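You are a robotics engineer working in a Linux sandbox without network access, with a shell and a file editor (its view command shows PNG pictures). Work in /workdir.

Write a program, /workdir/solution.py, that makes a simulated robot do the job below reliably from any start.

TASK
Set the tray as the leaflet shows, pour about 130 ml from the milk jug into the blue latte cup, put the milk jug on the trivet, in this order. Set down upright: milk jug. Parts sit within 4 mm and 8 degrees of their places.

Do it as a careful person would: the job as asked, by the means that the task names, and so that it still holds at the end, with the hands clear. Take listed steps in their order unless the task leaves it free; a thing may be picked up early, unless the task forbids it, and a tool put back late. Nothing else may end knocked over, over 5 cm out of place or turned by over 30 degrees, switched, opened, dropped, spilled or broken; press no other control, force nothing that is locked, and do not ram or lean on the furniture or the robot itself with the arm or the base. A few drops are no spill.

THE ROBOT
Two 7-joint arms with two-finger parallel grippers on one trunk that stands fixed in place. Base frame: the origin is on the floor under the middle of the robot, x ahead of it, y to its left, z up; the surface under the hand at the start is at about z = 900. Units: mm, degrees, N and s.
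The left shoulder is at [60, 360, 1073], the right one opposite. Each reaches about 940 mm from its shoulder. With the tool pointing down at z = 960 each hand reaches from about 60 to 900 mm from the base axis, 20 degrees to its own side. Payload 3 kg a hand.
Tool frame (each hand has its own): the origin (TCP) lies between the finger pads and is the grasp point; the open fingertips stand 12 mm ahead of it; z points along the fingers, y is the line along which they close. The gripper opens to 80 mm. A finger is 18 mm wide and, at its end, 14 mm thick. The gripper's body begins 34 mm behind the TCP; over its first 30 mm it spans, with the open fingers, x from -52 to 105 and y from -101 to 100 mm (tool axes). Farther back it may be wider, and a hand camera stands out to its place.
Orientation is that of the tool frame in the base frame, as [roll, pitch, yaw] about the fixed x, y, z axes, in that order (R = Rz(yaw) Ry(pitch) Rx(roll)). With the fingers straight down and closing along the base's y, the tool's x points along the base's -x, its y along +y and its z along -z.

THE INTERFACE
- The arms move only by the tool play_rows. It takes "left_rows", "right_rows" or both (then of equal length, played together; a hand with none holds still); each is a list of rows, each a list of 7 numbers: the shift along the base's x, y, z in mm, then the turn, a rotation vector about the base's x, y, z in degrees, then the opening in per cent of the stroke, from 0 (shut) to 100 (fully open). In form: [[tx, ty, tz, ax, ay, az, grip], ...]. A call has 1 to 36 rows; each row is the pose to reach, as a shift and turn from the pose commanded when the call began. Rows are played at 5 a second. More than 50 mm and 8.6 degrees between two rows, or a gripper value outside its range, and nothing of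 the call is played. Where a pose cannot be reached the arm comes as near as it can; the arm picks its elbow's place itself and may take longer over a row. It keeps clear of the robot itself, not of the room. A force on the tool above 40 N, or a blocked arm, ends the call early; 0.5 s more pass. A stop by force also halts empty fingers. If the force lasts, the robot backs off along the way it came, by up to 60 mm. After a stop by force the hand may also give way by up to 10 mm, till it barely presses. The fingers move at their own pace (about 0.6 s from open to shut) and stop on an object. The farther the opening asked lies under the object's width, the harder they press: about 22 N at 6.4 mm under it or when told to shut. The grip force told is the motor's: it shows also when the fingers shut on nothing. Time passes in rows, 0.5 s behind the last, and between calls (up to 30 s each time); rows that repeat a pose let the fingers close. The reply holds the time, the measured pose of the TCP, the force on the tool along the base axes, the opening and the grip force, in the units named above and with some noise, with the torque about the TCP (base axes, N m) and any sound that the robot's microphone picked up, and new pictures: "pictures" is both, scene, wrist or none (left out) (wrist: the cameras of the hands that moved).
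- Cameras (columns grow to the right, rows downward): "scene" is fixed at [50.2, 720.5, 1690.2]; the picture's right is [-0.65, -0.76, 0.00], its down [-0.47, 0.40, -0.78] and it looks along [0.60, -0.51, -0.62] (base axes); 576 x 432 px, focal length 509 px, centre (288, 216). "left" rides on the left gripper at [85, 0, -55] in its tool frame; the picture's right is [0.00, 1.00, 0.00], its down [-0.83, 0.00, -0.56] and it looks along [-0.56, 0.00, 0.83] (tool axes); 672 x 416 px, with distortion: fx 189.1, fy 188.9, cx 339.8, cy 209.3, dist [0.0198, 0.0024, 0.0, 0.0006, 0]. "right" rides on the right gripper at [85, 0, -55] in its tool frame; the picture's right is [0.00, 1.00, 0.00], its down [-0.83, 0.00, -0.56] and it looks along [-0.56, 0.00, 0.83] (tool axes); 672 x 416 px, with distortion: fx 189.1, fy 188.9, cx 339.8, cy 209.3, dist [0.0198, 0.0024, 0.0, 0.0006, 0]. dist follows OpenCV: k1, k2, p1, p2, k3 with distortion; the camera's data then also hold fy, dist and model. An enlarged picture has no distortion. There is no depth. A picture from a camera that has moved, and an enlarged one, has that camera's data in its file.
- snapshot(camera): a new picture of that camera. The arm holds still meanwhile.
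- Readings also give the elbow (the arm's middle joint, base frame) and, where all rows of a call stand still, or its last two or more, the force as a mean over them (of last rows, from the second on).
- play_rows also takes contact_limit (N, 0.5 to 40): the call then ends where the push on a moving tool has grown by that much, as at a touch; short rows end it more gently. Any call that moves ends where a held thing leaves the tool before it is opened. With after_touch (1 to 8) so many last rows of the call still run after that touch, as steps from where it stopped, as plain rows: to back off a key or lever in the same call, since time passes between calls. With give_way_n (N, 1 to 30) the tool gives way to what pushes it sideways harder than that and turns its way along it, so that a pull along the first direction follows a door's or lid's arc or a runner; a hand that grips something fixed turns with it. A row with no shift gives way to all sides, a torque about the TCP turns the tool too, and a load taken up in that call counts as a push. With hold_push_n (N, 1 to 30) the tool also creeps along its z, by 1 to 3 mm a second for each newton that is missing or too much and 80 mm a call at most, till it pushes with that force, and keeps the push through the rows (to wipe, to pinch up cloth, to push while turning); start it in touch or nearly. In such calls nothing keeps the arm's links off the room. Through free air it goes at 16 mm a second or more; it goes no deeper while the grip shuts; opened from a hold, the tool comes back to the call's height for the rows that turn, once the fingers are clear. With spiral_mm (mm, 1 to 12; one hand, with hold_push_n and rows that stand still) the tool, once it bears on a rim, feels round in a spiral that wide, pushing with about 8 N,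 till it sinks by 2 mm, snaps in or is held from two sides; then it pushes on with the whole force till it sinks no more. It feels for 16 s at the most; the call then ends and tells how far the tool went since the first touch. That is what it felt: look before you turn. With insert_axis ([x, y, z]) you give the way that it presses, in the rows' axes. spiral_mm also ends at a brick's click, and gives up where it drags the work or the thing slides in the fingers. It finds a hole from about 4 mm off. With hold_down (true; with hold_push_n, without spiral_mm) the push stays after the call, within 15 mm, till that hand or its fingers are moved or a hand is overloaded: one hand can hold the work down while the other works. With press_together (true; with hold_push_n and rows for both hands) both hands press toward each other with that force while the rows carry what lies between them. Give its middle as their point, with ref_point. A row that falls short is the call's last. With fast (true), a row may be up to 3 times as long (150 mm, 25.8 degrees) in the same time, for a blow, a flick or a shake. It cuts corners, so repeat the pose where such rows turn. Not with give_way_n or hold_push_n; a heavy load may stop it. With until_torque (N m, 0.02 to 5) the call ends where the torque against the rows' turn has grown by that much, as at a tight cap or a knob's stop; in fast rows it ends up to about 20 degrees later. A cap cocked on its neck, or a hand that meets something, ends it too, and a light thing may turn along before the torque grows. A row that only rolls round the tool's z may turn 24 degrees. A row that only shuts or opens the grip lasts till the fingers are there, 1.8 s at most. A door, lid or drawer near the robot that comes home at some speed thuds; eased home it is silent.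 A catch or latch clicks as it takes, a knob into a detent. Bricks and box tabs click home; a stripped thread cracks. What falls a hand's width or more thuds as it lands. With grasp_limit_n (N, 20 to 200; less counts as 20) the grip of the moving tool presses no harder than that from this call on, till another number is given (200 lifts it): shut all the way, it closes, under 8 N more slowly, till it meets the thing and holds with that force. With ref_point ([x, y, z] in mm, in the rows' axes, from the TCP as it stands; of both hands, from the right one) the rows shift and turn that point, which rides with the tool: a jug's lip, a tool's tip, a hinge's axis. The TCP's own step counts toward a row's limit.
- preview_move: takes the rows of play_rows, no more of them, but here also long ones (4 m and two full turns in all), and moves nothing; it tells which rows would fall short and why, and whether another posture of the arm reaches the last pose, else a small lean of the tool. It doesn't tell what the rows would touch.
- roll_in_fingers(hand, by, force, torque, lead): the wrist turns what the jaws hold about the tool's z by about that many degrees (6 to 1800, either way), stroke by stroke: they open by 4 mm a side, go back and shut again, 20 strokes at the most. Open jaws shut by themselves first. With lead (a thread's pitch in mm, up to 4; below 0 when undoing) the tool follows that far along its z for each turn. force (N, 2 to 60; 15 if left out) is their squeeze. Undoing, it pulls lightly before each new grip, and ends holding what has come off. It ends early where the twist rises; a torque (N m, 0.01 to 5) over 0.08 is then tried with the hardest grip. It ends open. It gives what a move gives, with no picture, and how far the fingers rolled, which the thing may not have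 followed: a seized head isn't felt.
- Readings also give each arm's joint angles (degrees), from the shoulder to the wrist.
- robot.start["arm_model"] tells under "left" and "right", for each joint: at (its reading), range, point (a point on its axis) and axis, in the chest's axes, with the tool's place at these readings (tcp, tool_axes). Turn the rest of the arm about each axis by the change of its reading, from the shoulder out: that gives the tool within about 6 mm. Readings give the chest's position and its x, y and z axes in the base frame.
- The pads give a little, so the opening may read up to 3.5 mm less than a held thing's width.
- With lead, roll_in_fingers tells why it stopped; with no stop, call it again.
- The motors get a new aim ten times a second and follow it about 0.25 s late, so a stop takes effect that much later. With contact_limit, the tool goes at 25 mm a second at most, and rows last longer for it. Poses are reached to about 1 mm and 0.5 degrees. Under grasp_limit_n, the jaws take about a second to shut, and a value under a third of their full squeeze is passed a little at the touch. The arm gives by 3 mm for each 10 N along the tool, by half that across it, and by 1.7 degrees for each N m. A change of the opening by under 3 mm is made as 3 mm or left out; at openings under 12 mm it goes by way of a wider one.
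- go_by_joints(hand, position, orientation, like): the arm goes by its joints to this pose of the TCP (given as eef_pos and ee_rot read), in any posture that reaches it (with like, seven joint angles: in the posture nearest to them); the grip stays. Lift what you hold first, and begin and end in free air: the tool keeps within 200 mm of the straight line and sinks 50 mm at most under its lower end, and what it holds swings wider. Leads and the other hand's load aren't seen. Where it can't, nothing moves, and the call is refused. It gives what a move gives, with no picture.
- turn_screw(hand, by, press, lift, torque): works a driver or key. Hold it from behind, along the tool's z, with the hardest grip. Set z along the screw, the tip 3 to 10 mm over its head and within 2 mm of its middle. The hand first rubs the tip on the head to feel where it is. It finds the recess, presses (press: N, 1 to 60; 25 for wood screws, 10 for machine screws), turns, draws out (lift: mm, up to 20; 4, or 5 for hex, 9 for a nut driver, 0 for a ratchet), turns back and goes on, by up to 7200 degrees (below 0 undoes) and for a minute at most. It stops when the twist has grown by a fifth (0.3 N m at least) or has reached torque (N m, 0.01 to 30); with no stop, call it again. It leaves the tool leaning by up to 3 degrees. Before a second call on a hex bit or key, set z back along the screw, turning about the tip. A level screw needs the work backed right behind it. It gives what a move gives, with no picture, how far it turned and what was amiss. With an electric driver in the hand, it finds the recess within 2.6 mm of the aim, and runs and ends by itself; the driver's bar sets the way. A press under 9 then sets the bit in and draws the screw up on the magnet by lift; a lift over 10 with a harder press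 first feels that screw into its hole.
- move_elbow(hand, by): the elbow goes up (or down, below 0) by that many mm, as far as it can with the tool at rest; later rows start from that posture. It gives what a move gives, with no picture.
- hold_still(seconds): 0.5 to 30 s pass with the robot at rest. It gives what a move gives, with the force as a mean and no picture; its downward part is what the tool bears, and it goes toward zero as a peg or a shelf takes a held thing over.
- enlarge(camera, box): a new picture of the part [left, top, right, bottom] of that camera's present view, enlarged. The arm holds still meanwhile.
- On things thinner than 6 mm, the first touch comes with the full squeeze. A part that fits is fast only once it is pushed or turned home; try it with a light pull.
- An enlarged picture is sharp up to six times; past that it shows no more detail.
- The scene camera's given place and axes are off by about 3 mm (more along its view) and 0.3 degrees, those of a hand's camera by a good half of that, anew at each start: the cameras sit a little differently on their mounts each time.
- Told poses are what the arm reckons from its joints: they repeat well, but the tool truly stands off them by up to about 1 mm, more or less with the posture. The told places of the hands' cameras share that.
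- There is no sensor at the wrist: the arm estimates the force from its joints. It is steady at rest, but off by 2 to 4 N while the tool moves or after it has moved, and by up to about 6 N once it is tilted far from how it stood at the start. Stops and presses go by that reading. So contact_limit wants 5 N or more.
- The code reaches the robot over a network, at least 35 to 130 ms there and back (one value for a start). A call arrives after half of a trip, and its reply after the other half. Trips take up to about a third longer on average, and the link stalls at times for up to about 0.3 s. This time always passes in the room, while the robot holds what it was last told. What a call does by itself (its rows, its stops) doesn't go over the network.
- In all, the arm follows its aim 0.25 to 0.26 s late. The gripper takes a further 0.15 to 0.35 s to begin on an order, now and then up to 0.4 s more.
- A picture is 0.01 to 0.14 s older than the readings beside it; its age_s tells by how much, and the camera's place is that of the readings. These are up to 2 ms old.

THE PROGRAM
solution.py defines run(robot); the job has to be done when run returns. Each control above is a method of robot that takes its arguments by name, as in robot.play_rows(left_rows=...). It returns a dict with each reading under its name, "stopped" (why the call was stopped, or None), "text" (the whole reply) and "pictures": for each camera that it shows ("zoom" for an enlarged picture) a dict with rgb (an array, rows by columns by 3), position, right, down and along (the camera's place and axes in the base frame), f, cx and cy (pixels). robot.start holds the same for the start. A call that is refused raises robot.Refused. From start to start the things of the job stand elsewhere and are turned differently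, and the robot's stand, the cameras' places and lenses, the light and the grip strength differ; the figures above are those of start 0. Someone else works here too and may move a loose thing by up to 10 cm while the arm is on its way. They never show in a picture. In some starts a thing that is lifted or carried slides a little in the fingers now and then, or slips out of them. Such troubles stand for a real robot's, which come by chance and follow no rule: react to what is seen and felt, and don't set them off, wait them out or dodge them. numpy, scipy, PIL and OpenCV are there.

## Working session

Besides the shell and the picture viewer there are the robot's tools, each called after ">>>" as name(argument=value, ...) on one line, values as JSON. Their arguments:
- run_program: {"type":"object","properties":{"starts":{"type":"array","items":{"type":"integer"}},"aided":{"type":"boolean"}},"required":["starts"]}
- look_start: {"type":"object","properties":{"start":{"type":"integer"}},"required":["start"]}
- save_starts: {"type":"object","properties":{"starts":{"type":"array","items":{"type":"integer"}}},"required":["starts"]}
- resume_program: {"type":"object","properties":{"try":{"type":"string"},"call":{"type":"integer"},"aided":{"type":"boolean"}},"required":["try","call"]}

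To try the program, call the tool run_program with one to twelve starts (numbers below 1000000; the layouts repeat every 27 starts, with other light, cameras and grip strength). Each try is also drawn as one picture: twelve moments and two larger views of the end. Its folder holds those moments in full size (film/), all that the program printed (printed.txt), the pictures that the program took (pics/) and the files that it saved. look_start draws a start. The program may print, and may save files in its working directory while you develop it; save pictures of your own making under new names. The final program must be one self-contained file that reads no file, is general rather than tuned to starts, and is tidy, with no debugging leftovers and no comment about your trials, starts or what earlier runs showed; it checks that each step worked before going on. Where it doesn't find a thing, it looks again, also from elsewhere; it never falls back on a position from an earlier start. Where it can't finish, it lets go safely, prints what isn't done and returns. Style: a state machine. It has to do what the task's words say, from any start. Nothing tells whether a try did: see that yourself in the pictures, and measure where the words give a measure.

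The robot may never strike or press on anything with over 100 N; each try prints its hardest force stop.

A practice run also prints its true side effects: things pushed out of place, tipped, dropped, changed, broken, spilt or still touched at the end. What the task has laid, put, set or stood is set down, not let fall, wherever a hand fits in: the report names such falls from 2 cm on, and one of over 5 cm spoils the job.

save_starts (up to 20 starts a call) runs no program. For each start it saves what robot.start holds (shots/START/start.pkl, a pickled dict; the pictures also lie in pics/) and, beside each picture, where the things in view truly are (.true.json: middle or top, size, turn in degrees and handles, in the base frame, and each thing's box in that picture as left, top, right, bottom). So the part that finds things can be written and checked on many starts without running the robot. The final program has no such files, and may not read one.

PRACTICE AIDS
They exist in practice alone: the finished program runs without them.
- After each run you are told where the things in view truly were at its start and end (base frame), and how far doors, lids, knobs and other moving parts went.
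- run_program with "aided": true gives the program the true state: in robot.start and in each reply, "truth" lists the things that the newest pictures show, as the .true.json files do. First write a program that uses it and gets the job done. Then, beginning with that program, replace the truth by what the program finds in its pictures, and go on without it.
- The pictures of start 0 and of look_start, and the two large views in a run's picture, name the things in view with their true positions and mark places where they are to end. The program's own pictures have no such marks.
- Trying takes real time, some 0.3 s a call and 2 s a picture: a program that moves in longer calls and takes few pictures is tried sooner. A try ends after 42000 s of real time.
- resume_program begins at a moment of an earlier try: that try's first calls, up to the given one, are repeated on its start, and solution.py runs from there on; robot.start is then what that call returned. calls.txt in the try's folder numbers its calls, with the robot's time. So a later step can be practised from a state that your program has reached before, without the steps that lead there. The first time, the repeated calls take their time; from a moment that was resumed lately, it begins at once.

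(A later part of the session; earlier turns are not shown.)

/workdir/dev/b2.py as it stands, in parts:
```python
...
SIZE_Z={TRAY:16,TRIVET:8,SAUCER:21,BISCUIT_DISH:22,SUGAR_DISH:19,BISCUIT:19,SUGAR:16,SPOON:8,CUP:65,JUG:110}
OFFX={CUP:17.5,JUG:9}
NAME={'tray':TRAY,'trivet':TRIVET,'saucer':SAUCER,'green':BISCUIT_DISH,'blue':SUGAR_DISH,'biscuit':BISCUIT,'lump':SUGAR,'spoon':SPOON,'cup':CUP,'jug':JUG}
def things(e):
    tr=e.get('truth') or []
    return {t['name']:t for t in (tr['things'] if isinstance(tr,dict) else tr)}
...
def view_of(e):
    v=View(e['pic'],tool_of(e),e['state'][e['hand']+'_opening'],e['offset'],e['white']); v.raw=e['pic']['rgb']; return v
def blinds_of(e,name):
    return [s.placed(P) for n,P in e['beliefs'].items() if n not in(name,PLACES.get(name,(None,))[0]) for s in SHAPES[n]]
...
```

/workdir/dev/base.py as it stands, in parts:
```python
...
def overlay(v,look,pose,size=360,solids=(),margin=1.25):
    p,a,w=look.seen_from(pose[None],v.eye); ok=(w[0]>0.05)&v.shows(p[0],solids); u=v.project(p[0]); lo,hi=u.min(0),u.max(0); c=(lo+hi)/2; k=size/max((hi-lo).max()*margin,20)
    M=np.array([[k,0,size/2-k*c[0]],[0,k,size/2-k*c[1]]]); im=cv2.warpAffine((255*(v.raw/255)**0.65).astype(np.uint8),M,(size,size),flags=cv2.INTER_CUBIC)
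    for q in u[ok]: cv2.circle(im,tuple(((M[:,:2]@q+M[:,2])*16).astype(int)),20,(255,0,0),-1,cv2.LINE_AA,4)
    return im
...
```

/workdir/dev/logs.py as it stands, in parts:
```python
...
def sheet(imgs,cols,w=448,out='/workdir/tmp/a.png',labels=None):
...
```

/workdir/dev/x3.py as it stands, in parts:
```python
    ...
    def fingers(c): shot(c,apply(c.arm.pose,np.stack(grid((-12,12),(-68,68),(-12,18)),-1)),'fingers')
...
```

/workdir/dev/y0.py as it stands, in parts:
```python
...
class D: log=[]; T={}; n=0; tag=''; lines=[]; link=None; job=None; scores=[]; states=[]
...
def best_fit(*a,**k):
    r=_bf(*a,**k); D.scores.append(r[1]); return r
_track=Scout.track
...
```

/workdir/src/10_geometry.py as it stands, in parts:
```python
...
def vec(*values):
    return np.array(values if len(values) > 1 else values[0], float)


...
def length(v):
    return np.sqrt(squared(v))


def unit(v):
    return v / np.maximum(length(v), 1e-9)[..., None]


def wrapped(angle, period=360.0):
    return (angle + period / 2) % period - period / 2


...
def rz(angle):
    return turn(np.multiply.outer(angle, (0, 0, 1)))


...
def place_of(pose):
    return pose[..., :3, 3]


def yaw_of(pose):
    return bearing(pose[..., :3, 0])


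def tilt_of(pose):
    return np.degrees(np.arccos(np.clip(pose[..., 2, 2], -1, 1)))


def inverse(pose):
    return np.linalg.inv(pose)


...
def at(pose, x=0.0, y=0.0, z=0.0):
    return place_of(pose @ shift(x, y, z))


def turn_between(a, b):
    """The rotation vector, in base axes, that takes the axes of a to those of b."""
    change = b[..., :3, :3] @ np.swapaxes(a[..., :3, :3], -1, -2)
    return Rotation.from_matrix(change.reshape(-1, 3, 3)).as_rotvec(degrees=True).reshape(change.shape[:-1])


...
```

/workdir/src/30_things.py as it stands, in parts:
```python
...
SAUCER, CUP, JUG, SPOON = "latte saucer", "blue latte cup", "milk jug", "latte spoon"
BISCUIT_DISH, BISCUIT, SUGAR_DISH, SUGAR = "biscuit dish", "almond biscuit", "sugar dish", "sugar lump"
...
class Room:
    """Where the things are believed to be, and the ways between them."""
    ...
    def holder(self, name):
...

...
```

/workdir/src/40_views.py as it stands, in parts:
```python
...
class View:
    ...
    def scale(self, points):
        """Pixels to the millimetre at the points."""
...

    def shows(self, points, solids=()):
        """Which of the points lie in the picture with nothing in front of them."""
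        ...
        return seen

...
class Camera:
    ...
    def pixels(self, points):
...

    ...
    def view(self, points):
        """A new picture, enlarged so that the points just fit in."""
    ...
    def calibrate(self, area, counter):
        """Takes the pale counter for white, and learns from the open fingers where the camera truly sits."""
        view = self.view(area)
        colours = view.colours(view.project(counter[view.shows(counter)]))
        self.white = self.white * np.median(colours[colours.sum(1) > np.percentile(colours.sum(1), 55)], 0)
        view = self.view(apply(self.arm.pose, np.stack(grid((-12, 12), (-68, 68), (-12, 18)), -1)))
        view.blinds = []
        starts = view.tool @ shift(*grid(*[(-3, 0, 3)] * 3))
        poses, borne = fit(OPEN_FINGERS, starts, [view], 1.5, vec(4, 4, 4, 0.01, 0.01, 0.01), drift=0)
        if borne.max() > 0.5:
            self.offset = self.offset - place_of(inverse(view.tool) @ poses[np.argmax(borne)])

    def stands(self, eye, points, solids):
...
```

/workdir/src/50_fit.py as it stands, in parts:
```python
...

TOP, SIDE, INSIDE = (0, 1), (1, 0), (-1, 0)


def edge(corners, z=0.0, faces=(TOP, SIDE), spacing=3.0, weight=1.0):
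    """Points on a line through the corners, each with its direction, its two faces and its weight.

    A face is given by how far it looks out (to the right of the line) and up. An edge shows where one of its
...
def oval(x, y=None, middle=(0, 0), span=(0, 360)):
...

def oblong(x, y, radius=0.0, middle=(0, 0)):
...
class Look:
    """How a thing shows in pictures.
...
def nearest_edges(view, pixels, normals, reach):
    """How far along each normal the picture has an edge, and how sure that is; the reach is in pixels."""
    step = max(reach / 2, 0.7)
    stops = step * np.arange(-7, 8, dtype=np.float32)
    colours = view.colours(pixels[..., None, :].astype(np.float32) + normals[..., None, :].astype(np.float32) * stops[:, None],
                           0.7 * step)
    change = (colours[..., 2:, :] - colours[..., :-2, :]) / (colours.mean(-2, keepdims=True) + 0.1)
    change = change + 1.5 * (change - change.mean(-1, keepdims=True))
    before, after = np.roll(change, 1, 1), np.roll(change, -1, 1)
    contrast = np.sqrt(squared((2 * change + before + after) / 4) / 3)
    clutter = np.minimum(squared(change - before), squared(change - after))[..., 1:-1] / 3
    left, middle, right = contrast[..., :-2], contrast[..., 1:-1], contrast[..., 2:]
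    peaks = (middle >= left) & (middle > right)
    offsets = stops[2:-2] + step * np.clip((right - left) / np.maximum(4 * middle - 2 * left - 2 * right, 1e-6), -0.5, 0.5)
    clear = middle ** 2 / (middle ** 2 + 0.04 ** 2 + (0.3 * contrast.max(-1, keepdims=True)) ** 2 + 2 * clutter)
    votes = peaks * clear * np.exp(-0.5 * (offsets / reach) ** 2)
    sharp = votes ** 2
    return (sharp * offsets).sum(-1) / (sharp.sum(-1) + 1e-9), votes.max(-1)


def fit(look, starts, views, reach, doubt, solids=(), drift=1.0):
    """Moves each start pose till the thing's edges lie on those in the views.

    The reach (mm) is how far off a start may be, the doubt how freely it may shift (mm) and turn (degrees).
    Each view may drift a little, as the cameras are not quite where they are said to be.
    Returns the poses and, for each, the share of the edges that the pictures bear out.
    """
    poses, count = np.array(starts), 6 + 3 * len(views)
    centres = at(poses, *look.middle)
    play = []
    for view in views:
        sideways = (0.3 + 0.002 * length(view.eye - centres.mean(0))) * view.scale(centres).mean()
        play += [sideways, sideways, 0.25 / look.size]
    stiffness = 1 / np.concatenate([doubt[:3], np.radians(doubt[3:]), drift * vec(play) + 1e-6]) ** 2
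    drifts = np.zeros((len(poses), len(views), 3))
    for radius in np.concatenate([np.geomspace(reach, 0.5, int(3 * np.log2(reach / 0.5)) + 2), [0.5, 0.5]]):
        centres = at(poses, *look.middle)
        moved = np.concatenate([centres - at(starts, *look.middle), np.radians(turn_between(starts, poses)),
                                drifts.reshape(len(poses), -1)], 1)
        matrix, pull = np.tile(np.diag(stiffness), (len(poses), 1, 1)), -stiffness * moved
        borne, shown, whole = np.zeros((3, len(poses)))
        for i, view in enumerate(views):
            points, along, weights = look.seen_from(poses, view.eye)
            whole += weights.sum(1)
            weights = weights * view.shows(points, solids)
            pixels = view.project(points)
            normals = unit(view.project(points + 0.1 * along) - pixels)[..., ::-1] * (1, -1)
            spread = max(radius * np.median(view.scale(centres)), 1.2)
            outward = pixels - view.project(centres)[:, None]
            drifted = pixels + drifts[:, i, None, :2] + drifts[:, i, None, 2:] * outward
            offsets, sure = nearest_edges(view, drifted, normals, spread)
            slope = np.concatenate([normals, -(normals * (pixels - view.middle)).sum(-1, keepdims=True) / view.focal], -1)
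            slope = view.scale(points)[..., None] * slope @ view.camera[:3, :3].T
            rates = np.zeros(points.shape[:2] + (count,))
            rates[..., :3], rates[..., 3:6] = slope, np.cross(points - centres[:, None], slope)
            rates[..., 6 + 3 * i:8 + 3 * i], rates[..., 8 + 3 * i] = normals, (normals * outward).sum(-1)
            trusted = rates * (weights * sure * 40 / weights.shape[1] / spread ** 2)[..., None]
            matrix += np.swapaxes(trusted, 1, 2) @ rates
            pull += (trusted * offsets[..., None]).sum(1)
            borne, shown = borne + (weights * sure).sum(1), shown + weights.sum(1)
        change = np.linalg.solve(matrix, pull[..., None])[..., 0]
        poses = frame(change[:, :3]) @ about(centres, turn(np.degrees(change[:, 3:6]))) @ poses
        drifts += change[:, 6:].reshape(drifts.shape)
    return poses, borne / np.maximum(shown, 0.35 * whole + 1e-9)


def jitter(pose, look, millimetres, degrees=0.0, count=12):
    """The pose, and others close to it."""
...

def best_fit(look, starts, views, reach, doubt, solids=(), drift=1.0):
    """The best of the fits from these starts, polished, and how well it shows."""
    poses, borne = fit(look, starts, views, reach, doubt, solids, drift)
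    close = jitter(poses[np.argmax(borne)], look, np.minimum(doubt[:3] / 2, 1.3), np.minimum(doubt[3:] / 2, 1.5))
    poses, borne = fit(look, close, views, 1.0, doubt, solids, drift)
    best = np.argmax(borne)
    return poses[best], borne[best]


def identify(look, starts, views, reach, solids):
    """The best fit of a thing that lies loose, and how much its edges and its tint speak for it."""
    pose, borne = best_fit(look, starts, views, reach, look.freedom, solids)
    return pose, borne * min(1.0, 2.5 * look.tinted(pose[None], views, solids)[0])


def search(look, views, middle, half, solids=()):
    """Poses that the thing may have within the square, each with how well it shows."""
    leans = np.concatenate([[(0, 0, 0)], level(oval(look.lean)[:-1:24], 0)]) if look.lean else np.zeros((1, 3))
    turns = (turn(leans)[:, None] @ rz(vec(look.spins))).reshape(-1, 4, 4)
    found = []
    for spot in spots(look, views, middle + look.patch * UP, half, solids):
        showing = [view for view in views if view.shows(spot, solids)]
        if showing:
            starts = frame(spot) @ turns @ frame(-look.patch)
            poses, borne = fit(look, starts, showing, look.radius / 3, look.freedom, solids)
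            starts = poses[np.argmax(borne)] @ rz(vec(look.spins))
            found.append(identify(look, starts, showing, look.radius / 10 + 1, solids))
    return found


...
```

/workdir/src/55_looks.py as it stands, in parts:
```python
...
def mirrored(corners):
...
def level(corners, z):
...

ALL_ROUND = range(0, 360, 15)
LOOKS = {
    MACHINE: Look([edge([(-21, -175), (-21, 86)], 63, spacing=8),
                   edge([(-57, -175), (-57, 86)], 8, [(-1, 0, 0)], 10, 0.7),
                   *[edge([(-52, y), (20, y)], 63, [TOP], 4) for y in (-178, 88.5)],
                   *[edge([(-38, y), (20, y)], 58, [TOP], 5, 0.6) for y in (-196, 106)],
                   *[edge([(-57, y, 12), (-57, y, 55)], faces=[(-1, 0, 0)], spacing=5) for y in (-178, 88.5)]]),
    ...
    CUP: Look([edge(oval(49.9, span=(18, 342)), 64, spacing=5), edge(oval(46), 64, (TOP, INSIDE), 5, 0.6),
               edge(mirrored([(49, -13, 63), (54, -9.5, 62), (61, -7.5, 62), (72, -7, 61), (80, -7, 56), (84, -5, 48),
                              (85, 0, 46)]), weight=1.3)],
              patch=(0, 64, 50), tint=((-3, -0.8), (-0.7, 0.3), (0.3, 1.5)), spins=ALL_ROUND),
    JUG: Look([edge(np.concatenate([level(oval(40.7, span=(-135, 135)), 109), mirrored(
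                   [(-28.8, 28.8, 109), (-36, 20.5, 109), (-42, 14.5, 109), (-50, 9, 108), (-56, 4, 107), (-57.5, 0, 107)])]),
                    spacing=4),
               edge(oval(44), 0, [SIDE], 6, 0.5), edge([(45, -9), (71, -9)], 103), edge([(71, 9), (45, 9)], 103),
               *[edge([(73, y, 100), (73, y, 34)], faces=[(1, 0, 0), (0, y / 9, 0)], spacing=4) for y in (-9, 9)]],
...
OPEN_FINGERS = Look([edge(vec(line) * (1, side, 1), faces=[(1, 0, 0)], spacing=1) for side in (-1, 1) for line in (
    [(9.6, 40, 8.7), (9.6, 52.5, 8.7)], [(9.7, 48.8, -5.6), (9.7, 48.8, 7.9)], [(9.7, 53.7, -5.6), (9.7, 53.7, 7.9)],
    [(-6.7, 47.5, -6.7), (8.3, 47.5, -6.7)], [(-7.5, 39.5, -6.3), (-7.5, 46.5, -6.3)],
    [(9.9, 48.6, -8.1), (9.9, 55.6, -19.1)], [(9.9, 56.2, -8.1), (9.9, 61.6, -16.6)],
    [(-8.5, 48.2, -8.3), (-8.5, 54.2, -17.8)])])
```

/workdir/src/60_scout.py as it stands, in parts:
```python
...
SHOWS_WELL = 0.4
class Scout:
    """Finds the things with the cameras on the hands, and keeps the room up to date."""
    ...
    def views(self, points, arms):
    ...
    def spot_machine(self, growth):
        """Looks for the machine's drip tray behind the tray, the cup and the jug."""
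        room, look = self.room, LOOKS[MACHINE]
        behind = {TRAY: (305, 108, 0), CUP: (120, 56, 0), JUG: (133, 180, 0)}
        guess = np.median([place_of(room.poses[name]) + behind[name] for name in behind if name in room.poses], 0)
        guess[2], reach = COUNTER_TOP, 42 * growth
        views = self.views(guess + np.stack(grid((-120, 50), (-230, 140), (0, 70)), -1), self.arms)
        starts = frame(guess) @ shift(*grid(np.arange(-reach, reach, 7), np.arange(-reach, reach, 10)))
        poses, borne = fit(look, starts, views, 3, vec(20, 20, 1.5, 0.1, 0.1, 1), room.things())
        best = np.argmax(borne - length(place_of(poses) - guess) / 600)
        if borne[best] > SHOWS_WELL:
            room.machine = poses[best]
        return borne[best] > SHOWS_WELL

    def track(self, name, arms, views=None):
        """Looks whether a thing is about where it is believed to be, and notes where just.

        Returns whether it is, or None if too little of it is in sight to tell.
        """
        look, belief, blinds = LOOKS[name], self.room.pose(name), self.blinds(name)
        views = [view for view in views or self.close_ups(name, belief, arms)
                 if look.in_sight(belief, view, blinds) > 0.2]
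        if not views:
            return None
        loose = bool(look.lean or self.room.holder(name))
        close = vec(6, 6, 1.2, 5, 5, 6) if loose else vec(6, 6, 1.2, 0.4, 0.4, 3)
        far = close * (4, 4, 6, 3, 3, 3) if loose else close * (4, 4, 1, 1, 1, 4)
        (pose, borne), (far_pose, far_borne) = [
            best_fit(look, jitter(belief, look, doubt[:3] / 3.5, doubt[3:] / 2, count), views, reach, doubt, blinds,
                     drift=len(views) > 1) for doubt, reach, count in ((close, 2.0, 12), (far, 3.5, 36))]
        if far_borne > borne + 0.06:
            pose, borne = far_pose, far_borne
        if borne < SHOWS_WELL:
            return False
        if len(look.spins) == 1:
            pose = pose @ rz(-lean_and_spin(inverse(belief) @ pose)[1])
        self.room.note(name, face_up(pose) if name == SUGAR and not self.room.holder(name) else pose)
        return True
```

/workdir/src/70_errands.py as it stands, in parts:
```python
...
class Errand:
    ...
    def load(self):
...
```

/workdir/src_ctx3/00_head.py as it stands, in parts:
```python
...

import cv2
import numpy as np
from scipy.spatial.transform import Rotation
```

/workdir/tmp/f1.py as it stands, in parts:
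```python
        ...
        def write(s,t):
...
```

View /workdir/runs/016_start0/film.png

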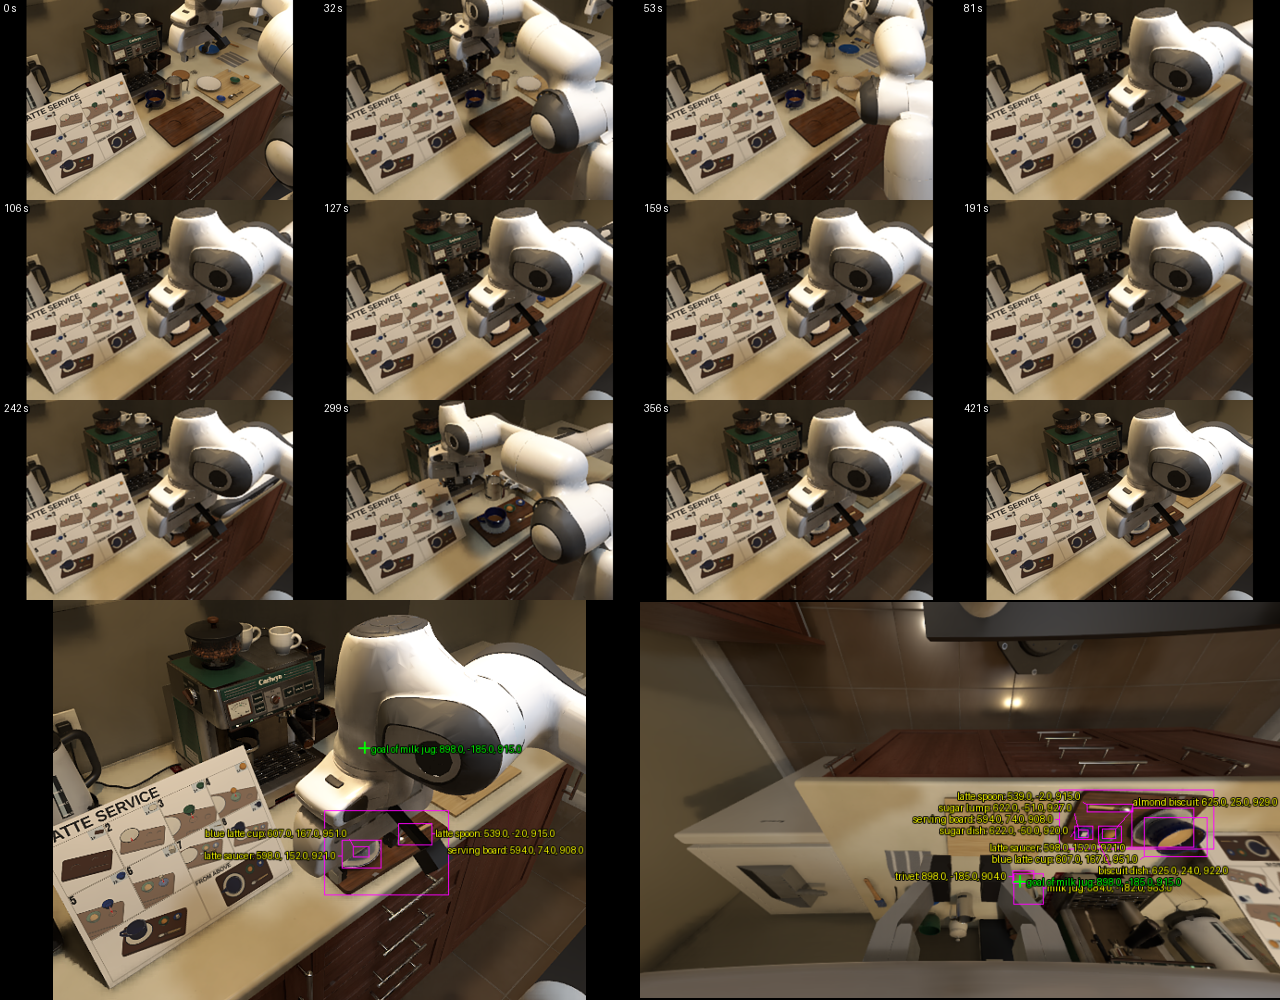

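```bash
cd /workdir && python3 - <<'E'
import re
def sub(f,a,b,n=1):
    s=open(f).read(); assert s.count(a)>=1,(f,a); 
    if n==1: assert s.count(a)==1,(f,a,s.count(a))
    open(f,'w').write(s.replace(a,b))
f='src/50_fit.py'
sub(f,'''TOP, SIDE, INSIDE = (0, 1), (1, 0), (-1, 0)
''','''TOP, SIDE, INSIDE = (0, 1), (1, 0), (-1, 0)
CHANCE = 0.28   # the share of edges that any picture bears out

# A pose; the share of the edges in sight that the pictures bear out; and how far all its edges outdo chance.
Match = namedtuple("Match", "pose share evidence")
''')
sub(f,'''    colours = view.colours(pixels[..., None, :].astype(np.float32) + normals[..., None, :].astype(np.float32) * stops[:, None],
                           0.7 * step)
''','''    pixels, normals = pixels[..., None, :].astype(np.float32), normals[..., None, :].astype(np.float32)
    colours = view.colours(pixels + normals * stops[:, None], 0.7 * step)
''')
sub(f,'''    offsets = stops[2:-2] + step * np.clip((right - left) / np.maximum(4 * middle - 2 * left - 2 * right, 1e-6), -0.5, 0.5)
''','''    bend = np.maximum(4 * middle - 2 * left - 2 * right, 1e-6)
    offsets = stops[2:-2] + step * np.clip((right - left) / bend, -0.5, 0.5)
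''')
sub(f,'''def fit(look, starts, views, reach, doubt, solids=(), drift=1.0):
    """Moves each start pose till the thing's edges lie on those in the views.

    The reach (mm) is how far off a start may be, the doubt how freely it may shift (mm) and turn (degrees).
    Each view may drift a little, as the cameras are not quite where they are said to be.
    Returns the poses and, for each, the share of the edges that the pictures bear out.
    """
    poses, count = np.array(starts), 6 + 3 * len(views)
''','''def fit(look, starts, views, reach, doubt, solids=(), drift=1.0, anchor=None):
    """Moves each start pose till the thing's edges lie on those in the views. Returns the matches, the best first.

    The reach (mm) is how far off a start may be, the doubt how freely it may shift (mm) and turn (degrees) away from
    the anchor, or else from itself. Each view may drift a little, as the cameras are not quite where they are told.
    """
    poses, count = np.array(starts), 6 + 3 * len(views)
    anchor = starts if anchor is None else anchor
''')
sub(f,'''centres - at(starts, *look.middle), np.radians(turn_between(starts, poses)),''','''centres - at(anchor, *look.middle), np.radians(turn_between(anchor, poses)),''')
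sub(f,'''            slope = np.concatenate([normals, -(normals * (pixels - view.middle)).sum(-1, keepdims=True) / view.focal], -1)
            slope = view.scale(points)[..., None] * slope @ view.camera[:3, :3].T
''','''            deeper = -(normals * (pixels - view.middle)).sum(-1, keepdims=True) / view.focal
            slope = view.scale(points)[..., None] * np.concatenate([normals, deeper], -1) @ view.camera[:3, :3].T
''')
sub(f,'''    return poses, borne / np.maximum(shown, 0.35 * whole + 1e-9)
''','''    shares, evidence = borne / np.maximum(shown, 0.35 * whole + 1e-9), (borne - CHANCE * shown) / (whole + 1e-9)
    return [Match(poses[i], shares[i], evidence[i]) for i in np.argsort(-evidence)]
''')
sub(f,'''def best_fit(look, starts, views, reach, doubt, solids=(), drift=1.0):
    """The best of the fits from these starts, polished, and how well it shows."""
    poses, borne = fit(look, starts, views, reach, doubt, solids, drift)
    close = jitter(poses[np.argmax(borne)], look, np.minimum(doubt[:3] / 2, 1.3), np.minimum(doubt[3:] / 2, 1.5))
    poses, borne = fit(look, close, views, 1.0, doubt, solids, drift)
    best = np.argmax(borne)
    return poses[best], borne[best]
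''','''def best_fit(look, starts, views, reach, doubt, solids=(), drift=1.0, anchor=None):
    """The best match from these starts, polished."""
    rough = fit(look, starts, views, reach, doubt, solids, drift, anchor)[0].pose
    close = jitter(rough, look, np.minimum(doubt[:3] / 2, 1.3), np.minimum(doubt[3:] / 2, 1.5))
    return fit(look, close, views, 1.0, doubt, solids, drift, rough if anchor is None else anchor)[0]
''')
sub(f,'''    pose, borne = best_fit(look, starts, views, reach, look.freedom, solids)
    return pose, borne * min(''','''    pose, share, _ = best_fit(look, starts, views, reach, look.freedom, solids)
    return pose, share * min(''')
sub(f,'''            poses, borne = fit(look, starts, showing, look.radius / 3, look.freedom, solids)
            starts = poses[np.argmax(borne)] @ rz(vec(look.spins))
''','''            starts = fit(look, starts, showing, look.radius / 3, look.freedom, solids)[0].pose @ rz(vec(look.spins))
''')
sub('src/00_head.py','import cv2\n','from collections import namedtuple\n\nimport cv2\n')
sub('src/40_views.py','''        poses, borne = fit(OPEN_FINGERS, starts, [view], 1.5, vec(4, 4, 4, 0.01, 0.01, 0.01), drift=0)
        if borne.max() > 0.5:
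            self.offset = self.offset - place_of(inverse(view.tool) @ poses[np.argmax(borne)])
''','''        fingers = fit(OPEN_FINGERS, starts, [view], 1.5, vec(4, 4, 4, 0.01, 0.01, 0.01), drift=0)[0]
        if fingers.share > 0.5:
            self.offset = self.offset - place_of(inverse(view.tool) @ fingers.pose)
''')
f='src/60_scout.py'
sub(f,'''        poses, borne = fit(look, starts, views, 3, vec(20, 20, 1.5, 0.1, 0.1, 1), room.things())
        best = np.argmax(borne - length(place_of(poses) - guess) / 600)
        if borne[best] > SHOWS_WELL:
            room.machine = poses[best]
        return borne[best] > SHOWS_WELL
''','''        best = max(fit(look, starts, views, 3, vec(20, 20, 1.5, 0.1, 0.1, 1), room.things()),
                   key=lambda match: match.share - length(place_of(match.pose) - guess) / 600)
        if best.share > SHOWS_WELL:
            room.machine = best.pose
        return best.share > SHOWS_WELL
''')
sub(f,'''        (pose, borne), (far_pose, far_borne) = [
            best_fit(look, jitter(belief, look, doubt[:3] / 3.5, doubt[3:] / 2, count), views, reach, doubt, blinds,
                     drift=len(views) > 1) for doubt, reach, count in ((close, 2.0, 12), (far, 3.5, 36))]
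        if far_borne > borne + 0.06:
            pose, borne = far_pose, far_borne
        if borne < SHOWS_WELL:
            return False
        if len(look.spins) == 1:
''','''        drift = len(views) > 1
        starts = jitter(belief, look, close[:3] / 3.5, close[3:] / 2)
        match = best_fit(look, starts, views, 2.0, close, blinds, drift, belief)
        starts = np.concatenate([jitter(belief, look, far[:3] / 3.5, far[3:] / 2, 36), match.pose @ rz(vec(look.spins))])
        rival = best_fit(look, starts, views, 3.5, far, blinds, drift)
        pose, share, _ = rival if rival.evidence > match.evidence + 0.05 else match
        if share < SHOWS_WELL:
            return False
        if len(look.spins) == 1:
''')
f='src/55_looks.py'
sub(f,'''               edge(mirrored([(49, -13, 63), (54, -9.5, 62), (61, -7.5, 62), (72, -7, 61), (80, -7, 56), (84, -5, 48),
                              (85, 0, 46)]), weight=1.3)],
''','''               edge(CUP_HANDLE, spacing=2.5, weight=1.5), edge(mirrored(CUP_HANDLE)[5:], spacing=2.5, weight=1.5)],
''')
sub(f,'''ALL_ROUND = range(0, 360, 15)
''','''ALL_ROUND = range(0, 360, 15)
CUP_HANDLE = [(49, -13, 63), (54, -9.5, 62), (61, -7.5, 62), (72, -7, 61), (79, -6.8, 58)]
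JUG_SPOUT = [(-28.8, 28.8, 109), (-36, 20.5, 109), (-42, 14.5, 109), (-50, 9, 108), (-56, 4, 107), (-57.5, 0, 107)]
''')
sub(f,'''    JUG: Look([edge(np.concatenate([level(oval(40.7, span=(-135, 135)), 109), mirrored(
                   [(-28.8, 28.8, 109), (-36, 20.5, 109), (-42, 14.5, 109), (-50, 9, 108), (-56, 4, 107), (-57.5, 0, 107)])]),
                    spacing=4),
''','''    JUG: Look([edge(np.concatenate([level(oval(40.7, span=(-135, 135)), 109), mirrored(JUG_SPOUT)]), spacing=4),
''')
sub('dev/y0.py','''D.scores.append(r[1]); return r''','''D.scores+=[r[1],r[2]]; return r''')
E
cat > dev/retrack.py <<'E'
# retrack.py RUN thing [true|belief|off]: replays track() on the logged close-ups
from b2 import *
import types
def groups(L,short):
    G=[]
    for i,e in enumerate(L):
        if e['tag']=='track '+short or (short=='cup' and e['tag']=='pour'):
            if G and G[-1][-1]==i-1 and L[i-1]['call']==e['call']-1 and L[i-1]['hand']!=e['hand'] and len(G[-1])<2: G[-1].append(i)
            else: G.append([i])
    return G
def retrack(L,g,n,belief):
    e=L[g[0]]; room=Room([types.SimpleNamespace(held=h,pose=np.eye(4),in_hand=e['beliefs'].get(h)) for h in e['held']]); room.poses=dict(e['beliefs']); room.poses[n]=belief
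    if room.holder(n): room.holder(n).in_hand=belief
    global best_fit
    S=[]; bf=best_fit
    def best_fit(*a,**k): r=bf(*a,**k); S.append('%.2f %.2f'%r[1:]); return r
    try: r=Scout(room).track(n,None,[view_of(L[i]) for i in g])
    finally: best_fit=bf
    return r,room.pose(n),S
def truth_at(L,i):
    T={}
    for f in L[:i+1]: T.update(things(f))
    return T
def err(n,P,t): return f"err {at(P,OFFX.get(n,0),0,SIZE_Z[n]/2)-vec(t['centre'])} tilt {tilt_of(P):.1f}/{t['tilt']:.0f} yaw {wrapped(yaw_of(P)-t['yaw'],90 if n==SUGAR else 360):.1f}"
if __name__=='__main__':
    L=load(sys.argv[1]); n=NAME[sys.argv[2]]; mode=sys.argv[3]; np.set_printoptions(precision=1)
    for g in groups(L,sys.argv[2])[:int(sys.argv[4]) if len(sys.argv)>4 else 99]:
        t=truth_at(L,g[-1])[n]; B=L[g[0]]['beliefs'][n]
        if mode=='yaw': B=B@rz(t['yaw']-yaw_of(B))
        r,P,S=retrack(L,g,n,B); print(g,''.join(L[i]['hand'][0] for i in g),r,S,err(n,P,t))
E
export OMP_NUM_THREADS=1 OPENBLAS_NUM_THREADS=1; python3 dev/retrack.py 016_start0 cup belief 8; echo; python3 dev/retrack.py 016_start0 cup yaw 8; echo;  python3 dev/retrack.py 016_start0 jug belief
```

```text
[92] r True [] err [0.3 1.1 0.5] tilt 0.4/0 yaw -1.5
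[93] r True [] err [0.  0.9 0.3] tilt 0.4/0 yaw -0.3
[94] r True [] err [-0.5 -0.1 -0.3] tilt 1.0/1 yaw 0.1
[96] r True [] err [-0.3 -0.   0.2] tilt 0.2/0 yaw 0.5
[98] r True [] err [-0.5  0.5  0.6] tilt 0.3/0 yaw 0.1
[113, 114] lr True [] err [-0.2  0.8  1.7] tilt 0.2/0 yaw 0.2
[121] l True [] err [ 0.2 -0.2  1. ] tilt 0.0/0 yaw 0.4
[124] l True [] err [ 0.3 -0.2  0.9] tilt 0.1/0 yaw 0.3

[92] r True [] err [0.3 1.1 0.5] tilt 0.5/0 yaw -1.5
[93] r True [] err [-0.   0.9  0.3] tilt 0.5/0 yaw -0.3
[94] r True [] err [-0.5 -0.1 -0.4] tilt 1.1/1 yaw 0.1
[96] r True [] err [-0.1  0.2 -0. ] tilt 0.3/0 yaw 0.6
[98] r True [] err [-0.5  0.5  0.5] tilt 0.2/0 yaw 0.1
[113, 114] lr True [] err [-0.4  0.7  1.9] tilt 0.2/0 yaw 0.2
[121] l True [] err [ 0.2 -0.1  1.1] tilt 0.0/0 yaw 0.4
[124] l True [] err [ 0.3 -0.   1.1] tilt 0.1/0 yaw 0.4

[115] r True [] err [-3.3  0.1  0.7] tilt 0.3/0 yaw 1.8
[116] r True [] err [0.  2.2 1. ] tilt 0.5/0 yaw 1.2
[117] r True [] err [2.9 0.4 1.7] tilt 0.1/0 yaw -0.0
[118] r True [] err [ 2.2 -1.2  1. ] tilt 0.2/0 yaw 2.4
[119] r True [] err [ 2.5 -1.1  0.7] tilt 0.1/0 yaw 3.0
[120] r True [] err [ 3.2 -1.5  1.3] tilt 3.8/4 yaw 2.0
[122] r True [] err [ 2.5 -1.   0.8] tilt 1.7/1 yaw 1.9
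[123] l True [] err [ 3.4 -1.2 -1.3] tilt 34.5/36 yaw 1.3
[146] r True [] err [ 2.  -1.3  0.7] tilt 2.3/2 yaw 1.7
[150] r True [] err [ 1.  -1.6  0.4] tilt 0.2/0 yaw 1.6
[154] r True [] err [ 2.1  2.1 -0.9] tilt 0.5/0 yaw 1.9
[171, 172] lr True [] err [ 1.7  0.9 -0.2] tilt 0.4/0 yaw 1.7
```

```bash
cd /workdir && export OMP_NUM_THREADS=1 OPENBLAS_NUM_THREADS=1; cat > tmp/h3.py <<'E'
import sys; sys.path.insert(0,'dev')
from retrack import *
L=load('016_start0'); ims=[]; lab=[]
for g in ([116],[117],[119],[120],[123],[154],[171,172]):
    B=L[g[0]]['beliefs'][JUG]; r,P,S=retrack(L,g,JUG,B)
    for i in g: ims.append(overlay(view_of(L[i]),LOOKS[JUG],P,450,gamma=0.8)); lab.append(i)
sheet(ims,4,w=450,labels=lab)
E
python3 tmp/h3.py
```

```text
(no output)
```

View /workdir/tmp/a.png

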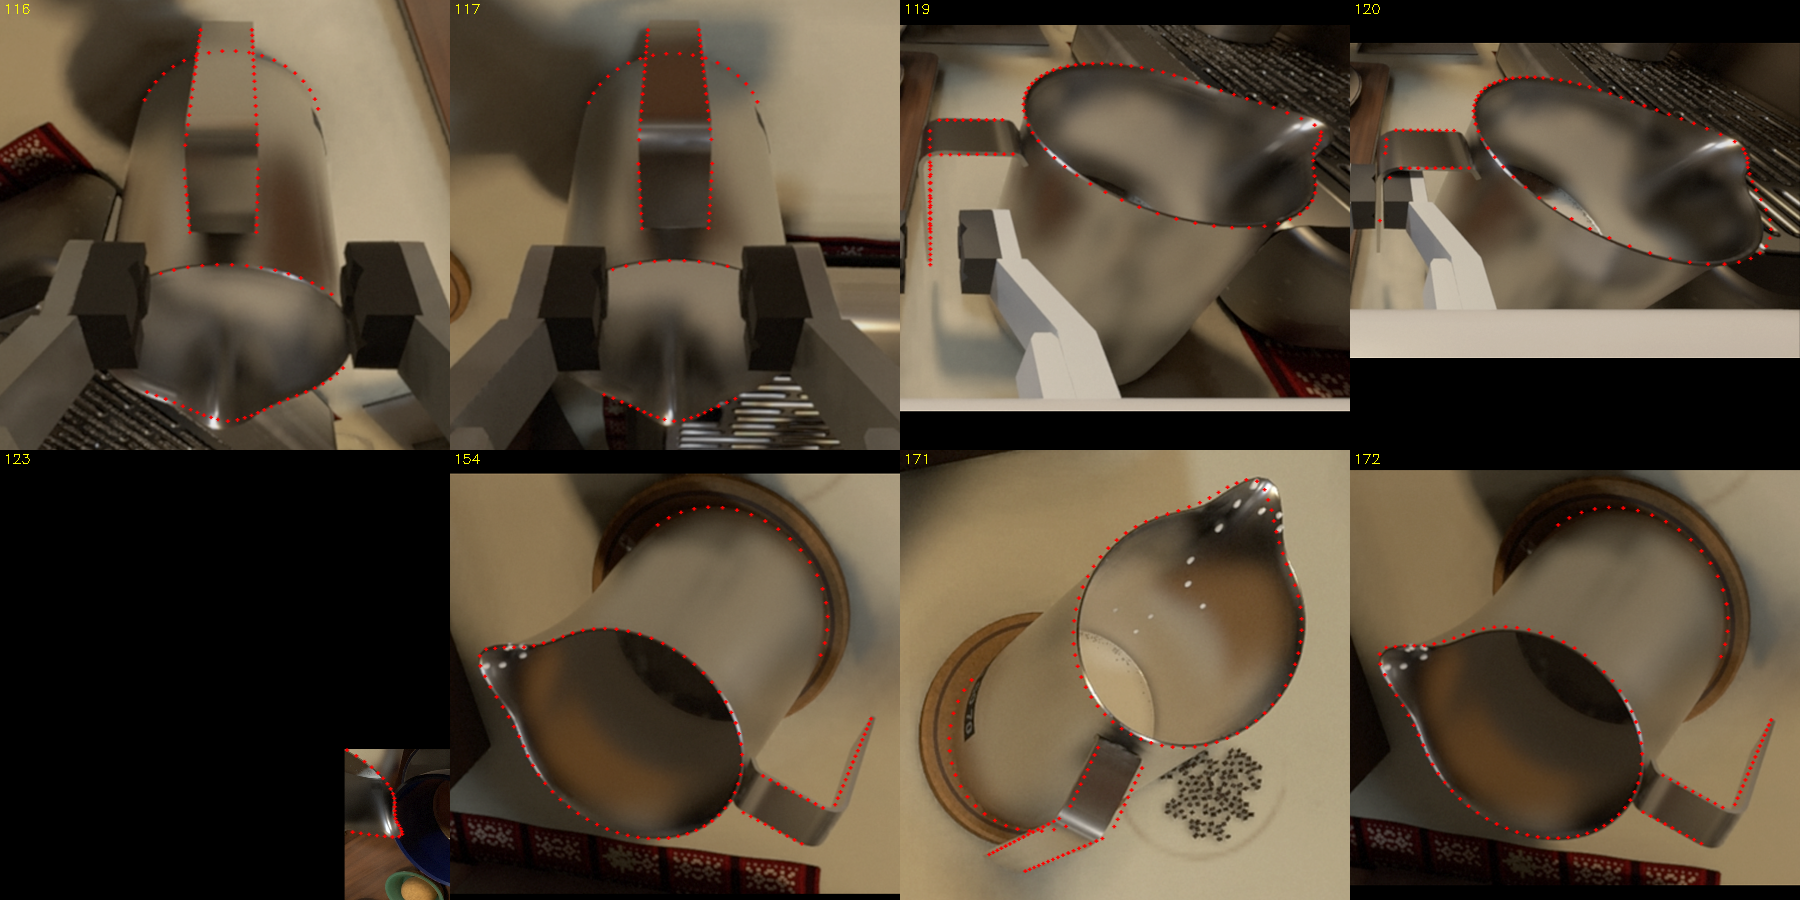

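```bash
cd /workdir && export OMP_NUM_THREADS=1 OPENBLAS_NUM_THREADS=1; cat > tmp/h4.py <<'E'
import sys; sys.path.insert(0,'dev')
import retrack as R
from retrack import *
def cases(short):
    out=[]; n=NAME[short]
    for run in ('016_start0','015_start0','014_start0'):
        try: L=load(run)
        except Exception as e: continue
        for g in groups(L,short):
            t=truth_at(L,g[-1]).get(n)
            if not t or 'beliefs' not in L[g[0]]: continue
            r,P,S=retrack(L,g,n,L[g[0]]['beliefs'][n])
            if r and length(at(P,OFFX.get(n,0),0,SIZE_Z[n]/2)-vec(t['centre']))<6 and tilt_of(P)<15: out.append(([view_of(L[i]) for i in g],P,blinds_of(L[g[0]],n),t))
    return out
def score(n,look,C):
    E=[];D=[]
    for vs,P,b,t in C:
        m=fit(look,jitter(P,look,0.8,0.8,5),vs,1.2,vec(6,6,4,5,5,6),b,len(vs)>1,P)[0]; E.append(m.evidence)
        d=at(m.pose,OFFX.get(n,0),0,SIZE_Z[n]/2)-vec(t['centre']); ray=unit(place_of(P)-vs[0].eye)
        D.append([*(d@rz(t['yaw'])[:3,:3]),d@ray,wrapped(yaw_of(m.pose)-t['yaw'],90),length(d)])
    return np.mean(E),np.mean(D,0)
def descend(n,make,p,steps,C):
    p=vec(p); best=score(n,make(*p),C); print(len(C),p,'%.3f'%best[0],best[1])
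    for it in range(4):
        for i,s in enumerate(steps):
            for sg in(1,-1):
                q=p.copy(); q[i]+=sg*s/(1+(it>1)); r=score(n,make(*q),C)
                if r[0]>best[0]+0.0005: p,best=q,r; break
    print('  ',p,'%.3f'%best[0],best[1])
def jug(r,zt,w,rr,zr,sp,zs,foot):
    S=vec(JUG_SPOUT); k=(-S[:,0]-28.8)/28.7; S[:,0]-=sp*k; S[:,2]+=zs*k+zr-109; S[:,:2]*=np.where(k<0.1,rr/40.7,1)[:,None]
    return Look([edge(np.concatenate([level(oval(rr, span=(-135, 135)), zr), mirrored(S)]), spacing=4),
               edge(oval(foot), 0, [SIDE], 6, 0.5), edge([(45, -w), (r-3, -w)], zt), edge([(r-3, w), (45, w)], zt),
               *[edge([(r, y, 100), (r, y, 34)], faces=[(1, 0, 0), (0, y / w, 0)], spacing=4) for y in (-w, w)]],patch=(0, 109, 41))
def lump(h,z): return Look([edge(oblong(h,h), z, spacing=2), edge(oblong(h-.05,h-.05), 16-z, [SIDE], 2, 0.7),
                 *[edge([(h * x, h * y, 0), (h * x, h * y, 16)], faces=[(x, 0, 0), (0, y, 0)], spacing=2) for x in (-1, 1) for y in (-1, 1)]],patch=(0, 12, 10))
def spoon(a,b,cx,zb,nw,zn,hl,hw,hx,zh): return Look([edge(oval(a,b, (cx, 0), (12, 348)), zb),
                 edge([(-10, nw), (-28, nw)], zn), edge([(-28, -nw), (-10, -nw)], zn),
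                 edge(oblong(hl,hw, 1, (hx, 0)), zh, weight=0.6), edge(oblong(hl,hw, 1, (hx, 0)), 0.5, [SIDE], weight=0.4)],patch=(-44, 6, 13))
if __name__=='__main__':
    if sys.argv[1]=='jug': descend(JUG,jug,(73,103,9,40.7,109,0,0,44),(1,1,.4,.4,.6,1,1,1),cases('jug'))
    else:
        C=cases('lump')
        for h,z in((7.75,15.8),(7.9,15.9),(8,16),(8.1,16.1)): print(h,score(SUGAR,lump(h,z),C))
        descend(SPOON,spoon,(16,11,-44,6,1.8,5.5,35,4.75,25,7.3),(.5,.3,.5,.7,.3,.7,.5,.2,.5,.6),cases('spoon'))
E
python3 tmp/h4.py jug > tmp/o1 & python3 tmp/h4.py x; wait; cat tmp/o1
```

```text
7.75 (np.float64(0.4592264188099725), array([-0.16, -0.08,  0.63, -0.71,  0.12,  1.34]))
7.9 (np.float64(0.4598225798348688), array([-0.76,  0.08, -0.6 ,  0.78,  0.31,  1.43]))
8 (np.float64(0.45179532975203335), array([-1.22,  0.23, -1.56,  1.94,  0.26,  2.43]))
8.1 (np.float64(0.4438997243205094), array([-1.64,  0.41, -2.48,  3.05,  0.25,  3.48]))
15 [ 16.    11.   -44.     6.     1.8    5.5   35.     4.75  25.     7.3 ] 0.372 [ 1.09 -0.2   1.24 -1.78 -0.05  2.41]
   [ 16.75  11.   -44.     5.65   1.8    5.5   34.5    4.75  25.5    6.7 ] 0.398 [ 0.86 -0.19  1.6  -1.88 -0.03  2.38]
11 [ 73.  103.    9.   40.7 109.    0.    0.   44. ] 0.233 [-1.47 -0.44  0.74 -0.18  1.75  2.84]
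   [ 74.5 102.    9.   40.3 109.6   0.    1.   43. ] 0.269 [-1.49 -0.15  0.66 -0.06  0.36  2.54]
```

```bash
cd /workdir && export OMP_NUM_THREADS=1 OPENBLAS_NUM_THREADS=1; cat > tmp/h5.py <<'E'
import sys; sys.path.insert(0,'tmp')
from h4 import *
C=cases('spoon')
for p in ((16.75,11,-44,5.65,1.8,5.5,34.5,4.75,25.5,6.7),(16.8,11.2,-44,5.8,1.85,5.5,35.2,4.85,25.5,7),(16.8,11.3,-44,6,1.85,5.5,35.2,4.9,25.5,7.3),(16.8,11.3,-44,6.5,1.85,6,35,4.9,25.3,7.6),(16.7,11.2,-44,7,1.85,6.5,35,4.9,25.3,7.8)): print(p,score(SPOON,spoon(*p),C))
E
python3 tmp/h5.py; cat tmp/l1.py | head -40
```

```text
(16.75, 11, -44, 5.65, 1.8, 5.5, 34.5, 4.75, 25.5, 6.7) (np.float64(0.3975338790186767), array([ 0.86, -0.19,  1.6 , -1.88, -0.03,  2.38]))
(16.8, 11.2, -44, 5.8, 1.85, 5.5, 35.2, 4.85, 25.5, 7) (np.float64(0.38340140907649567), array([ 0.31, -0.19,  0.74, -0.81,  0.  ,  1.69]))
(16.8, 11.3, -44, 6, 1.85, 5.5, 35.2, 4.9, 25.5, 7.3) (np.float64(0.37791306771117905), array([ 0.11, -0.2 ,  0.26, -0.32,  0.  ,  1.47]))
(16.8, 11.3, -44, 6.5, 1.85, 6, 35, 4.9, 25.3, 7.6) (np.float64(0.3815066425891844), array([ 0.14, -0.2 , -0.08, -0.11, -0.01,  1.31]))
(16.7, 11.2, -44, 7, 1.85, 6.5, 35, 4.9, 25.3, 7.8) (np.float64(0.38418325182264773), array([ 0.29, -0.2 , -0.21, -0.13,  0.02,  1.32]))
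exec(open('/workdir/dev/base.py').read())
C=pickle.load(open('/workdir/tmp/cal_013_start0.pkl','rb'))
def ringscan(v,cup,zs,rs,rim=46,top=65,solids=()):
    z,r=grid(zs,rs); c=oval(1.0)[:-1:2]
    def pts(dr): return np.concatenate([(r[:,None,None]+dr)*c,np.broadcast_to(z[:,None,None],(len(z),len(c),1))],-1)
    p=pts(0); eye=apply(inverse(cup),v.eye[None])[0]
    q=p+(eye-p)*((top-p[...,2:])/(eye[2]-p[...,2:])); ok=(length(q[...,:2])<rim-2)&v.shows(apply(cup,p),solids)
    a,b=[v.colours(v.project(apply(cup,pts(d))),0.7).mean(-1) for d in(-0.5,0.5)]
    s=(np.clip(a-b,-0.15,0.15)*ok).sum(1)/np.maximum(ok.sum(1),20); k=np.argmax(s); return z[k],r[k],s[k],ok[k].mean()
if __name__=='__main__':
  L=load('012_start0'); ims=[];lab=[]
  for i in(8,25,27,29,31,33,35):
    e=L[i]; v=view_of(e,*C['left']); P=true_pose(things(e)[CUP])
    Q,s=best_fit(LOOKS[CUP],jitter(P,LOOKS[CUP],1.5),[v],2,vec(5,5,1,1,1,3),drift=0)
    z,r,sc,ok=ringscan(v,Q,np.arange(15,60,.25),np.arange(28,47,.2))
    print(i,e['tag'],e['state']['time_s'],'fit %.2f'%s,place_of(Q)-place_of(P),'z %.2f r %.2f s %.3f ok %.2f'%(z,r,sc,ok),'eye',(v.eye-place_of(Q)).round())
    ims.append(overlay(v,Look([edge(oval(r),z,[TOP],5),edge(oval(50),64,[TOP],8)]),Q,450,margin=1.3)); lab.append(e['tag'])
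  sheet(ims,4,450,labels=lab)
  for r in RUNS:
    L,T,P,views=dataset(r); vs=views(CUP); out=[]
    for v in vs:
        Q,s=best_fit(LOOKS[CUP],jitter(P[CUP],LOOKS[CUP],1.5),[v],2,vec(5,5,.3,.1,.1,3),drift=0)
        out.append(ringscan(v,Q,np.arange(15,45,.25),np.arange(28,47,.2))[:2])
    v=views(JUG)[0]; Q,s=best_fit(LOOKS[JUG],jitter(P[JUG],LOOKS[JUG],1.5),[v],2,vec(5,5,.3,.1,.1,3),drift=0)
    print(r,*np.array(out),'jug',np.array(ringscan(v,Q,np.arange(30,90,.5),np.arange(38,44,.25),39.5,109)))
```

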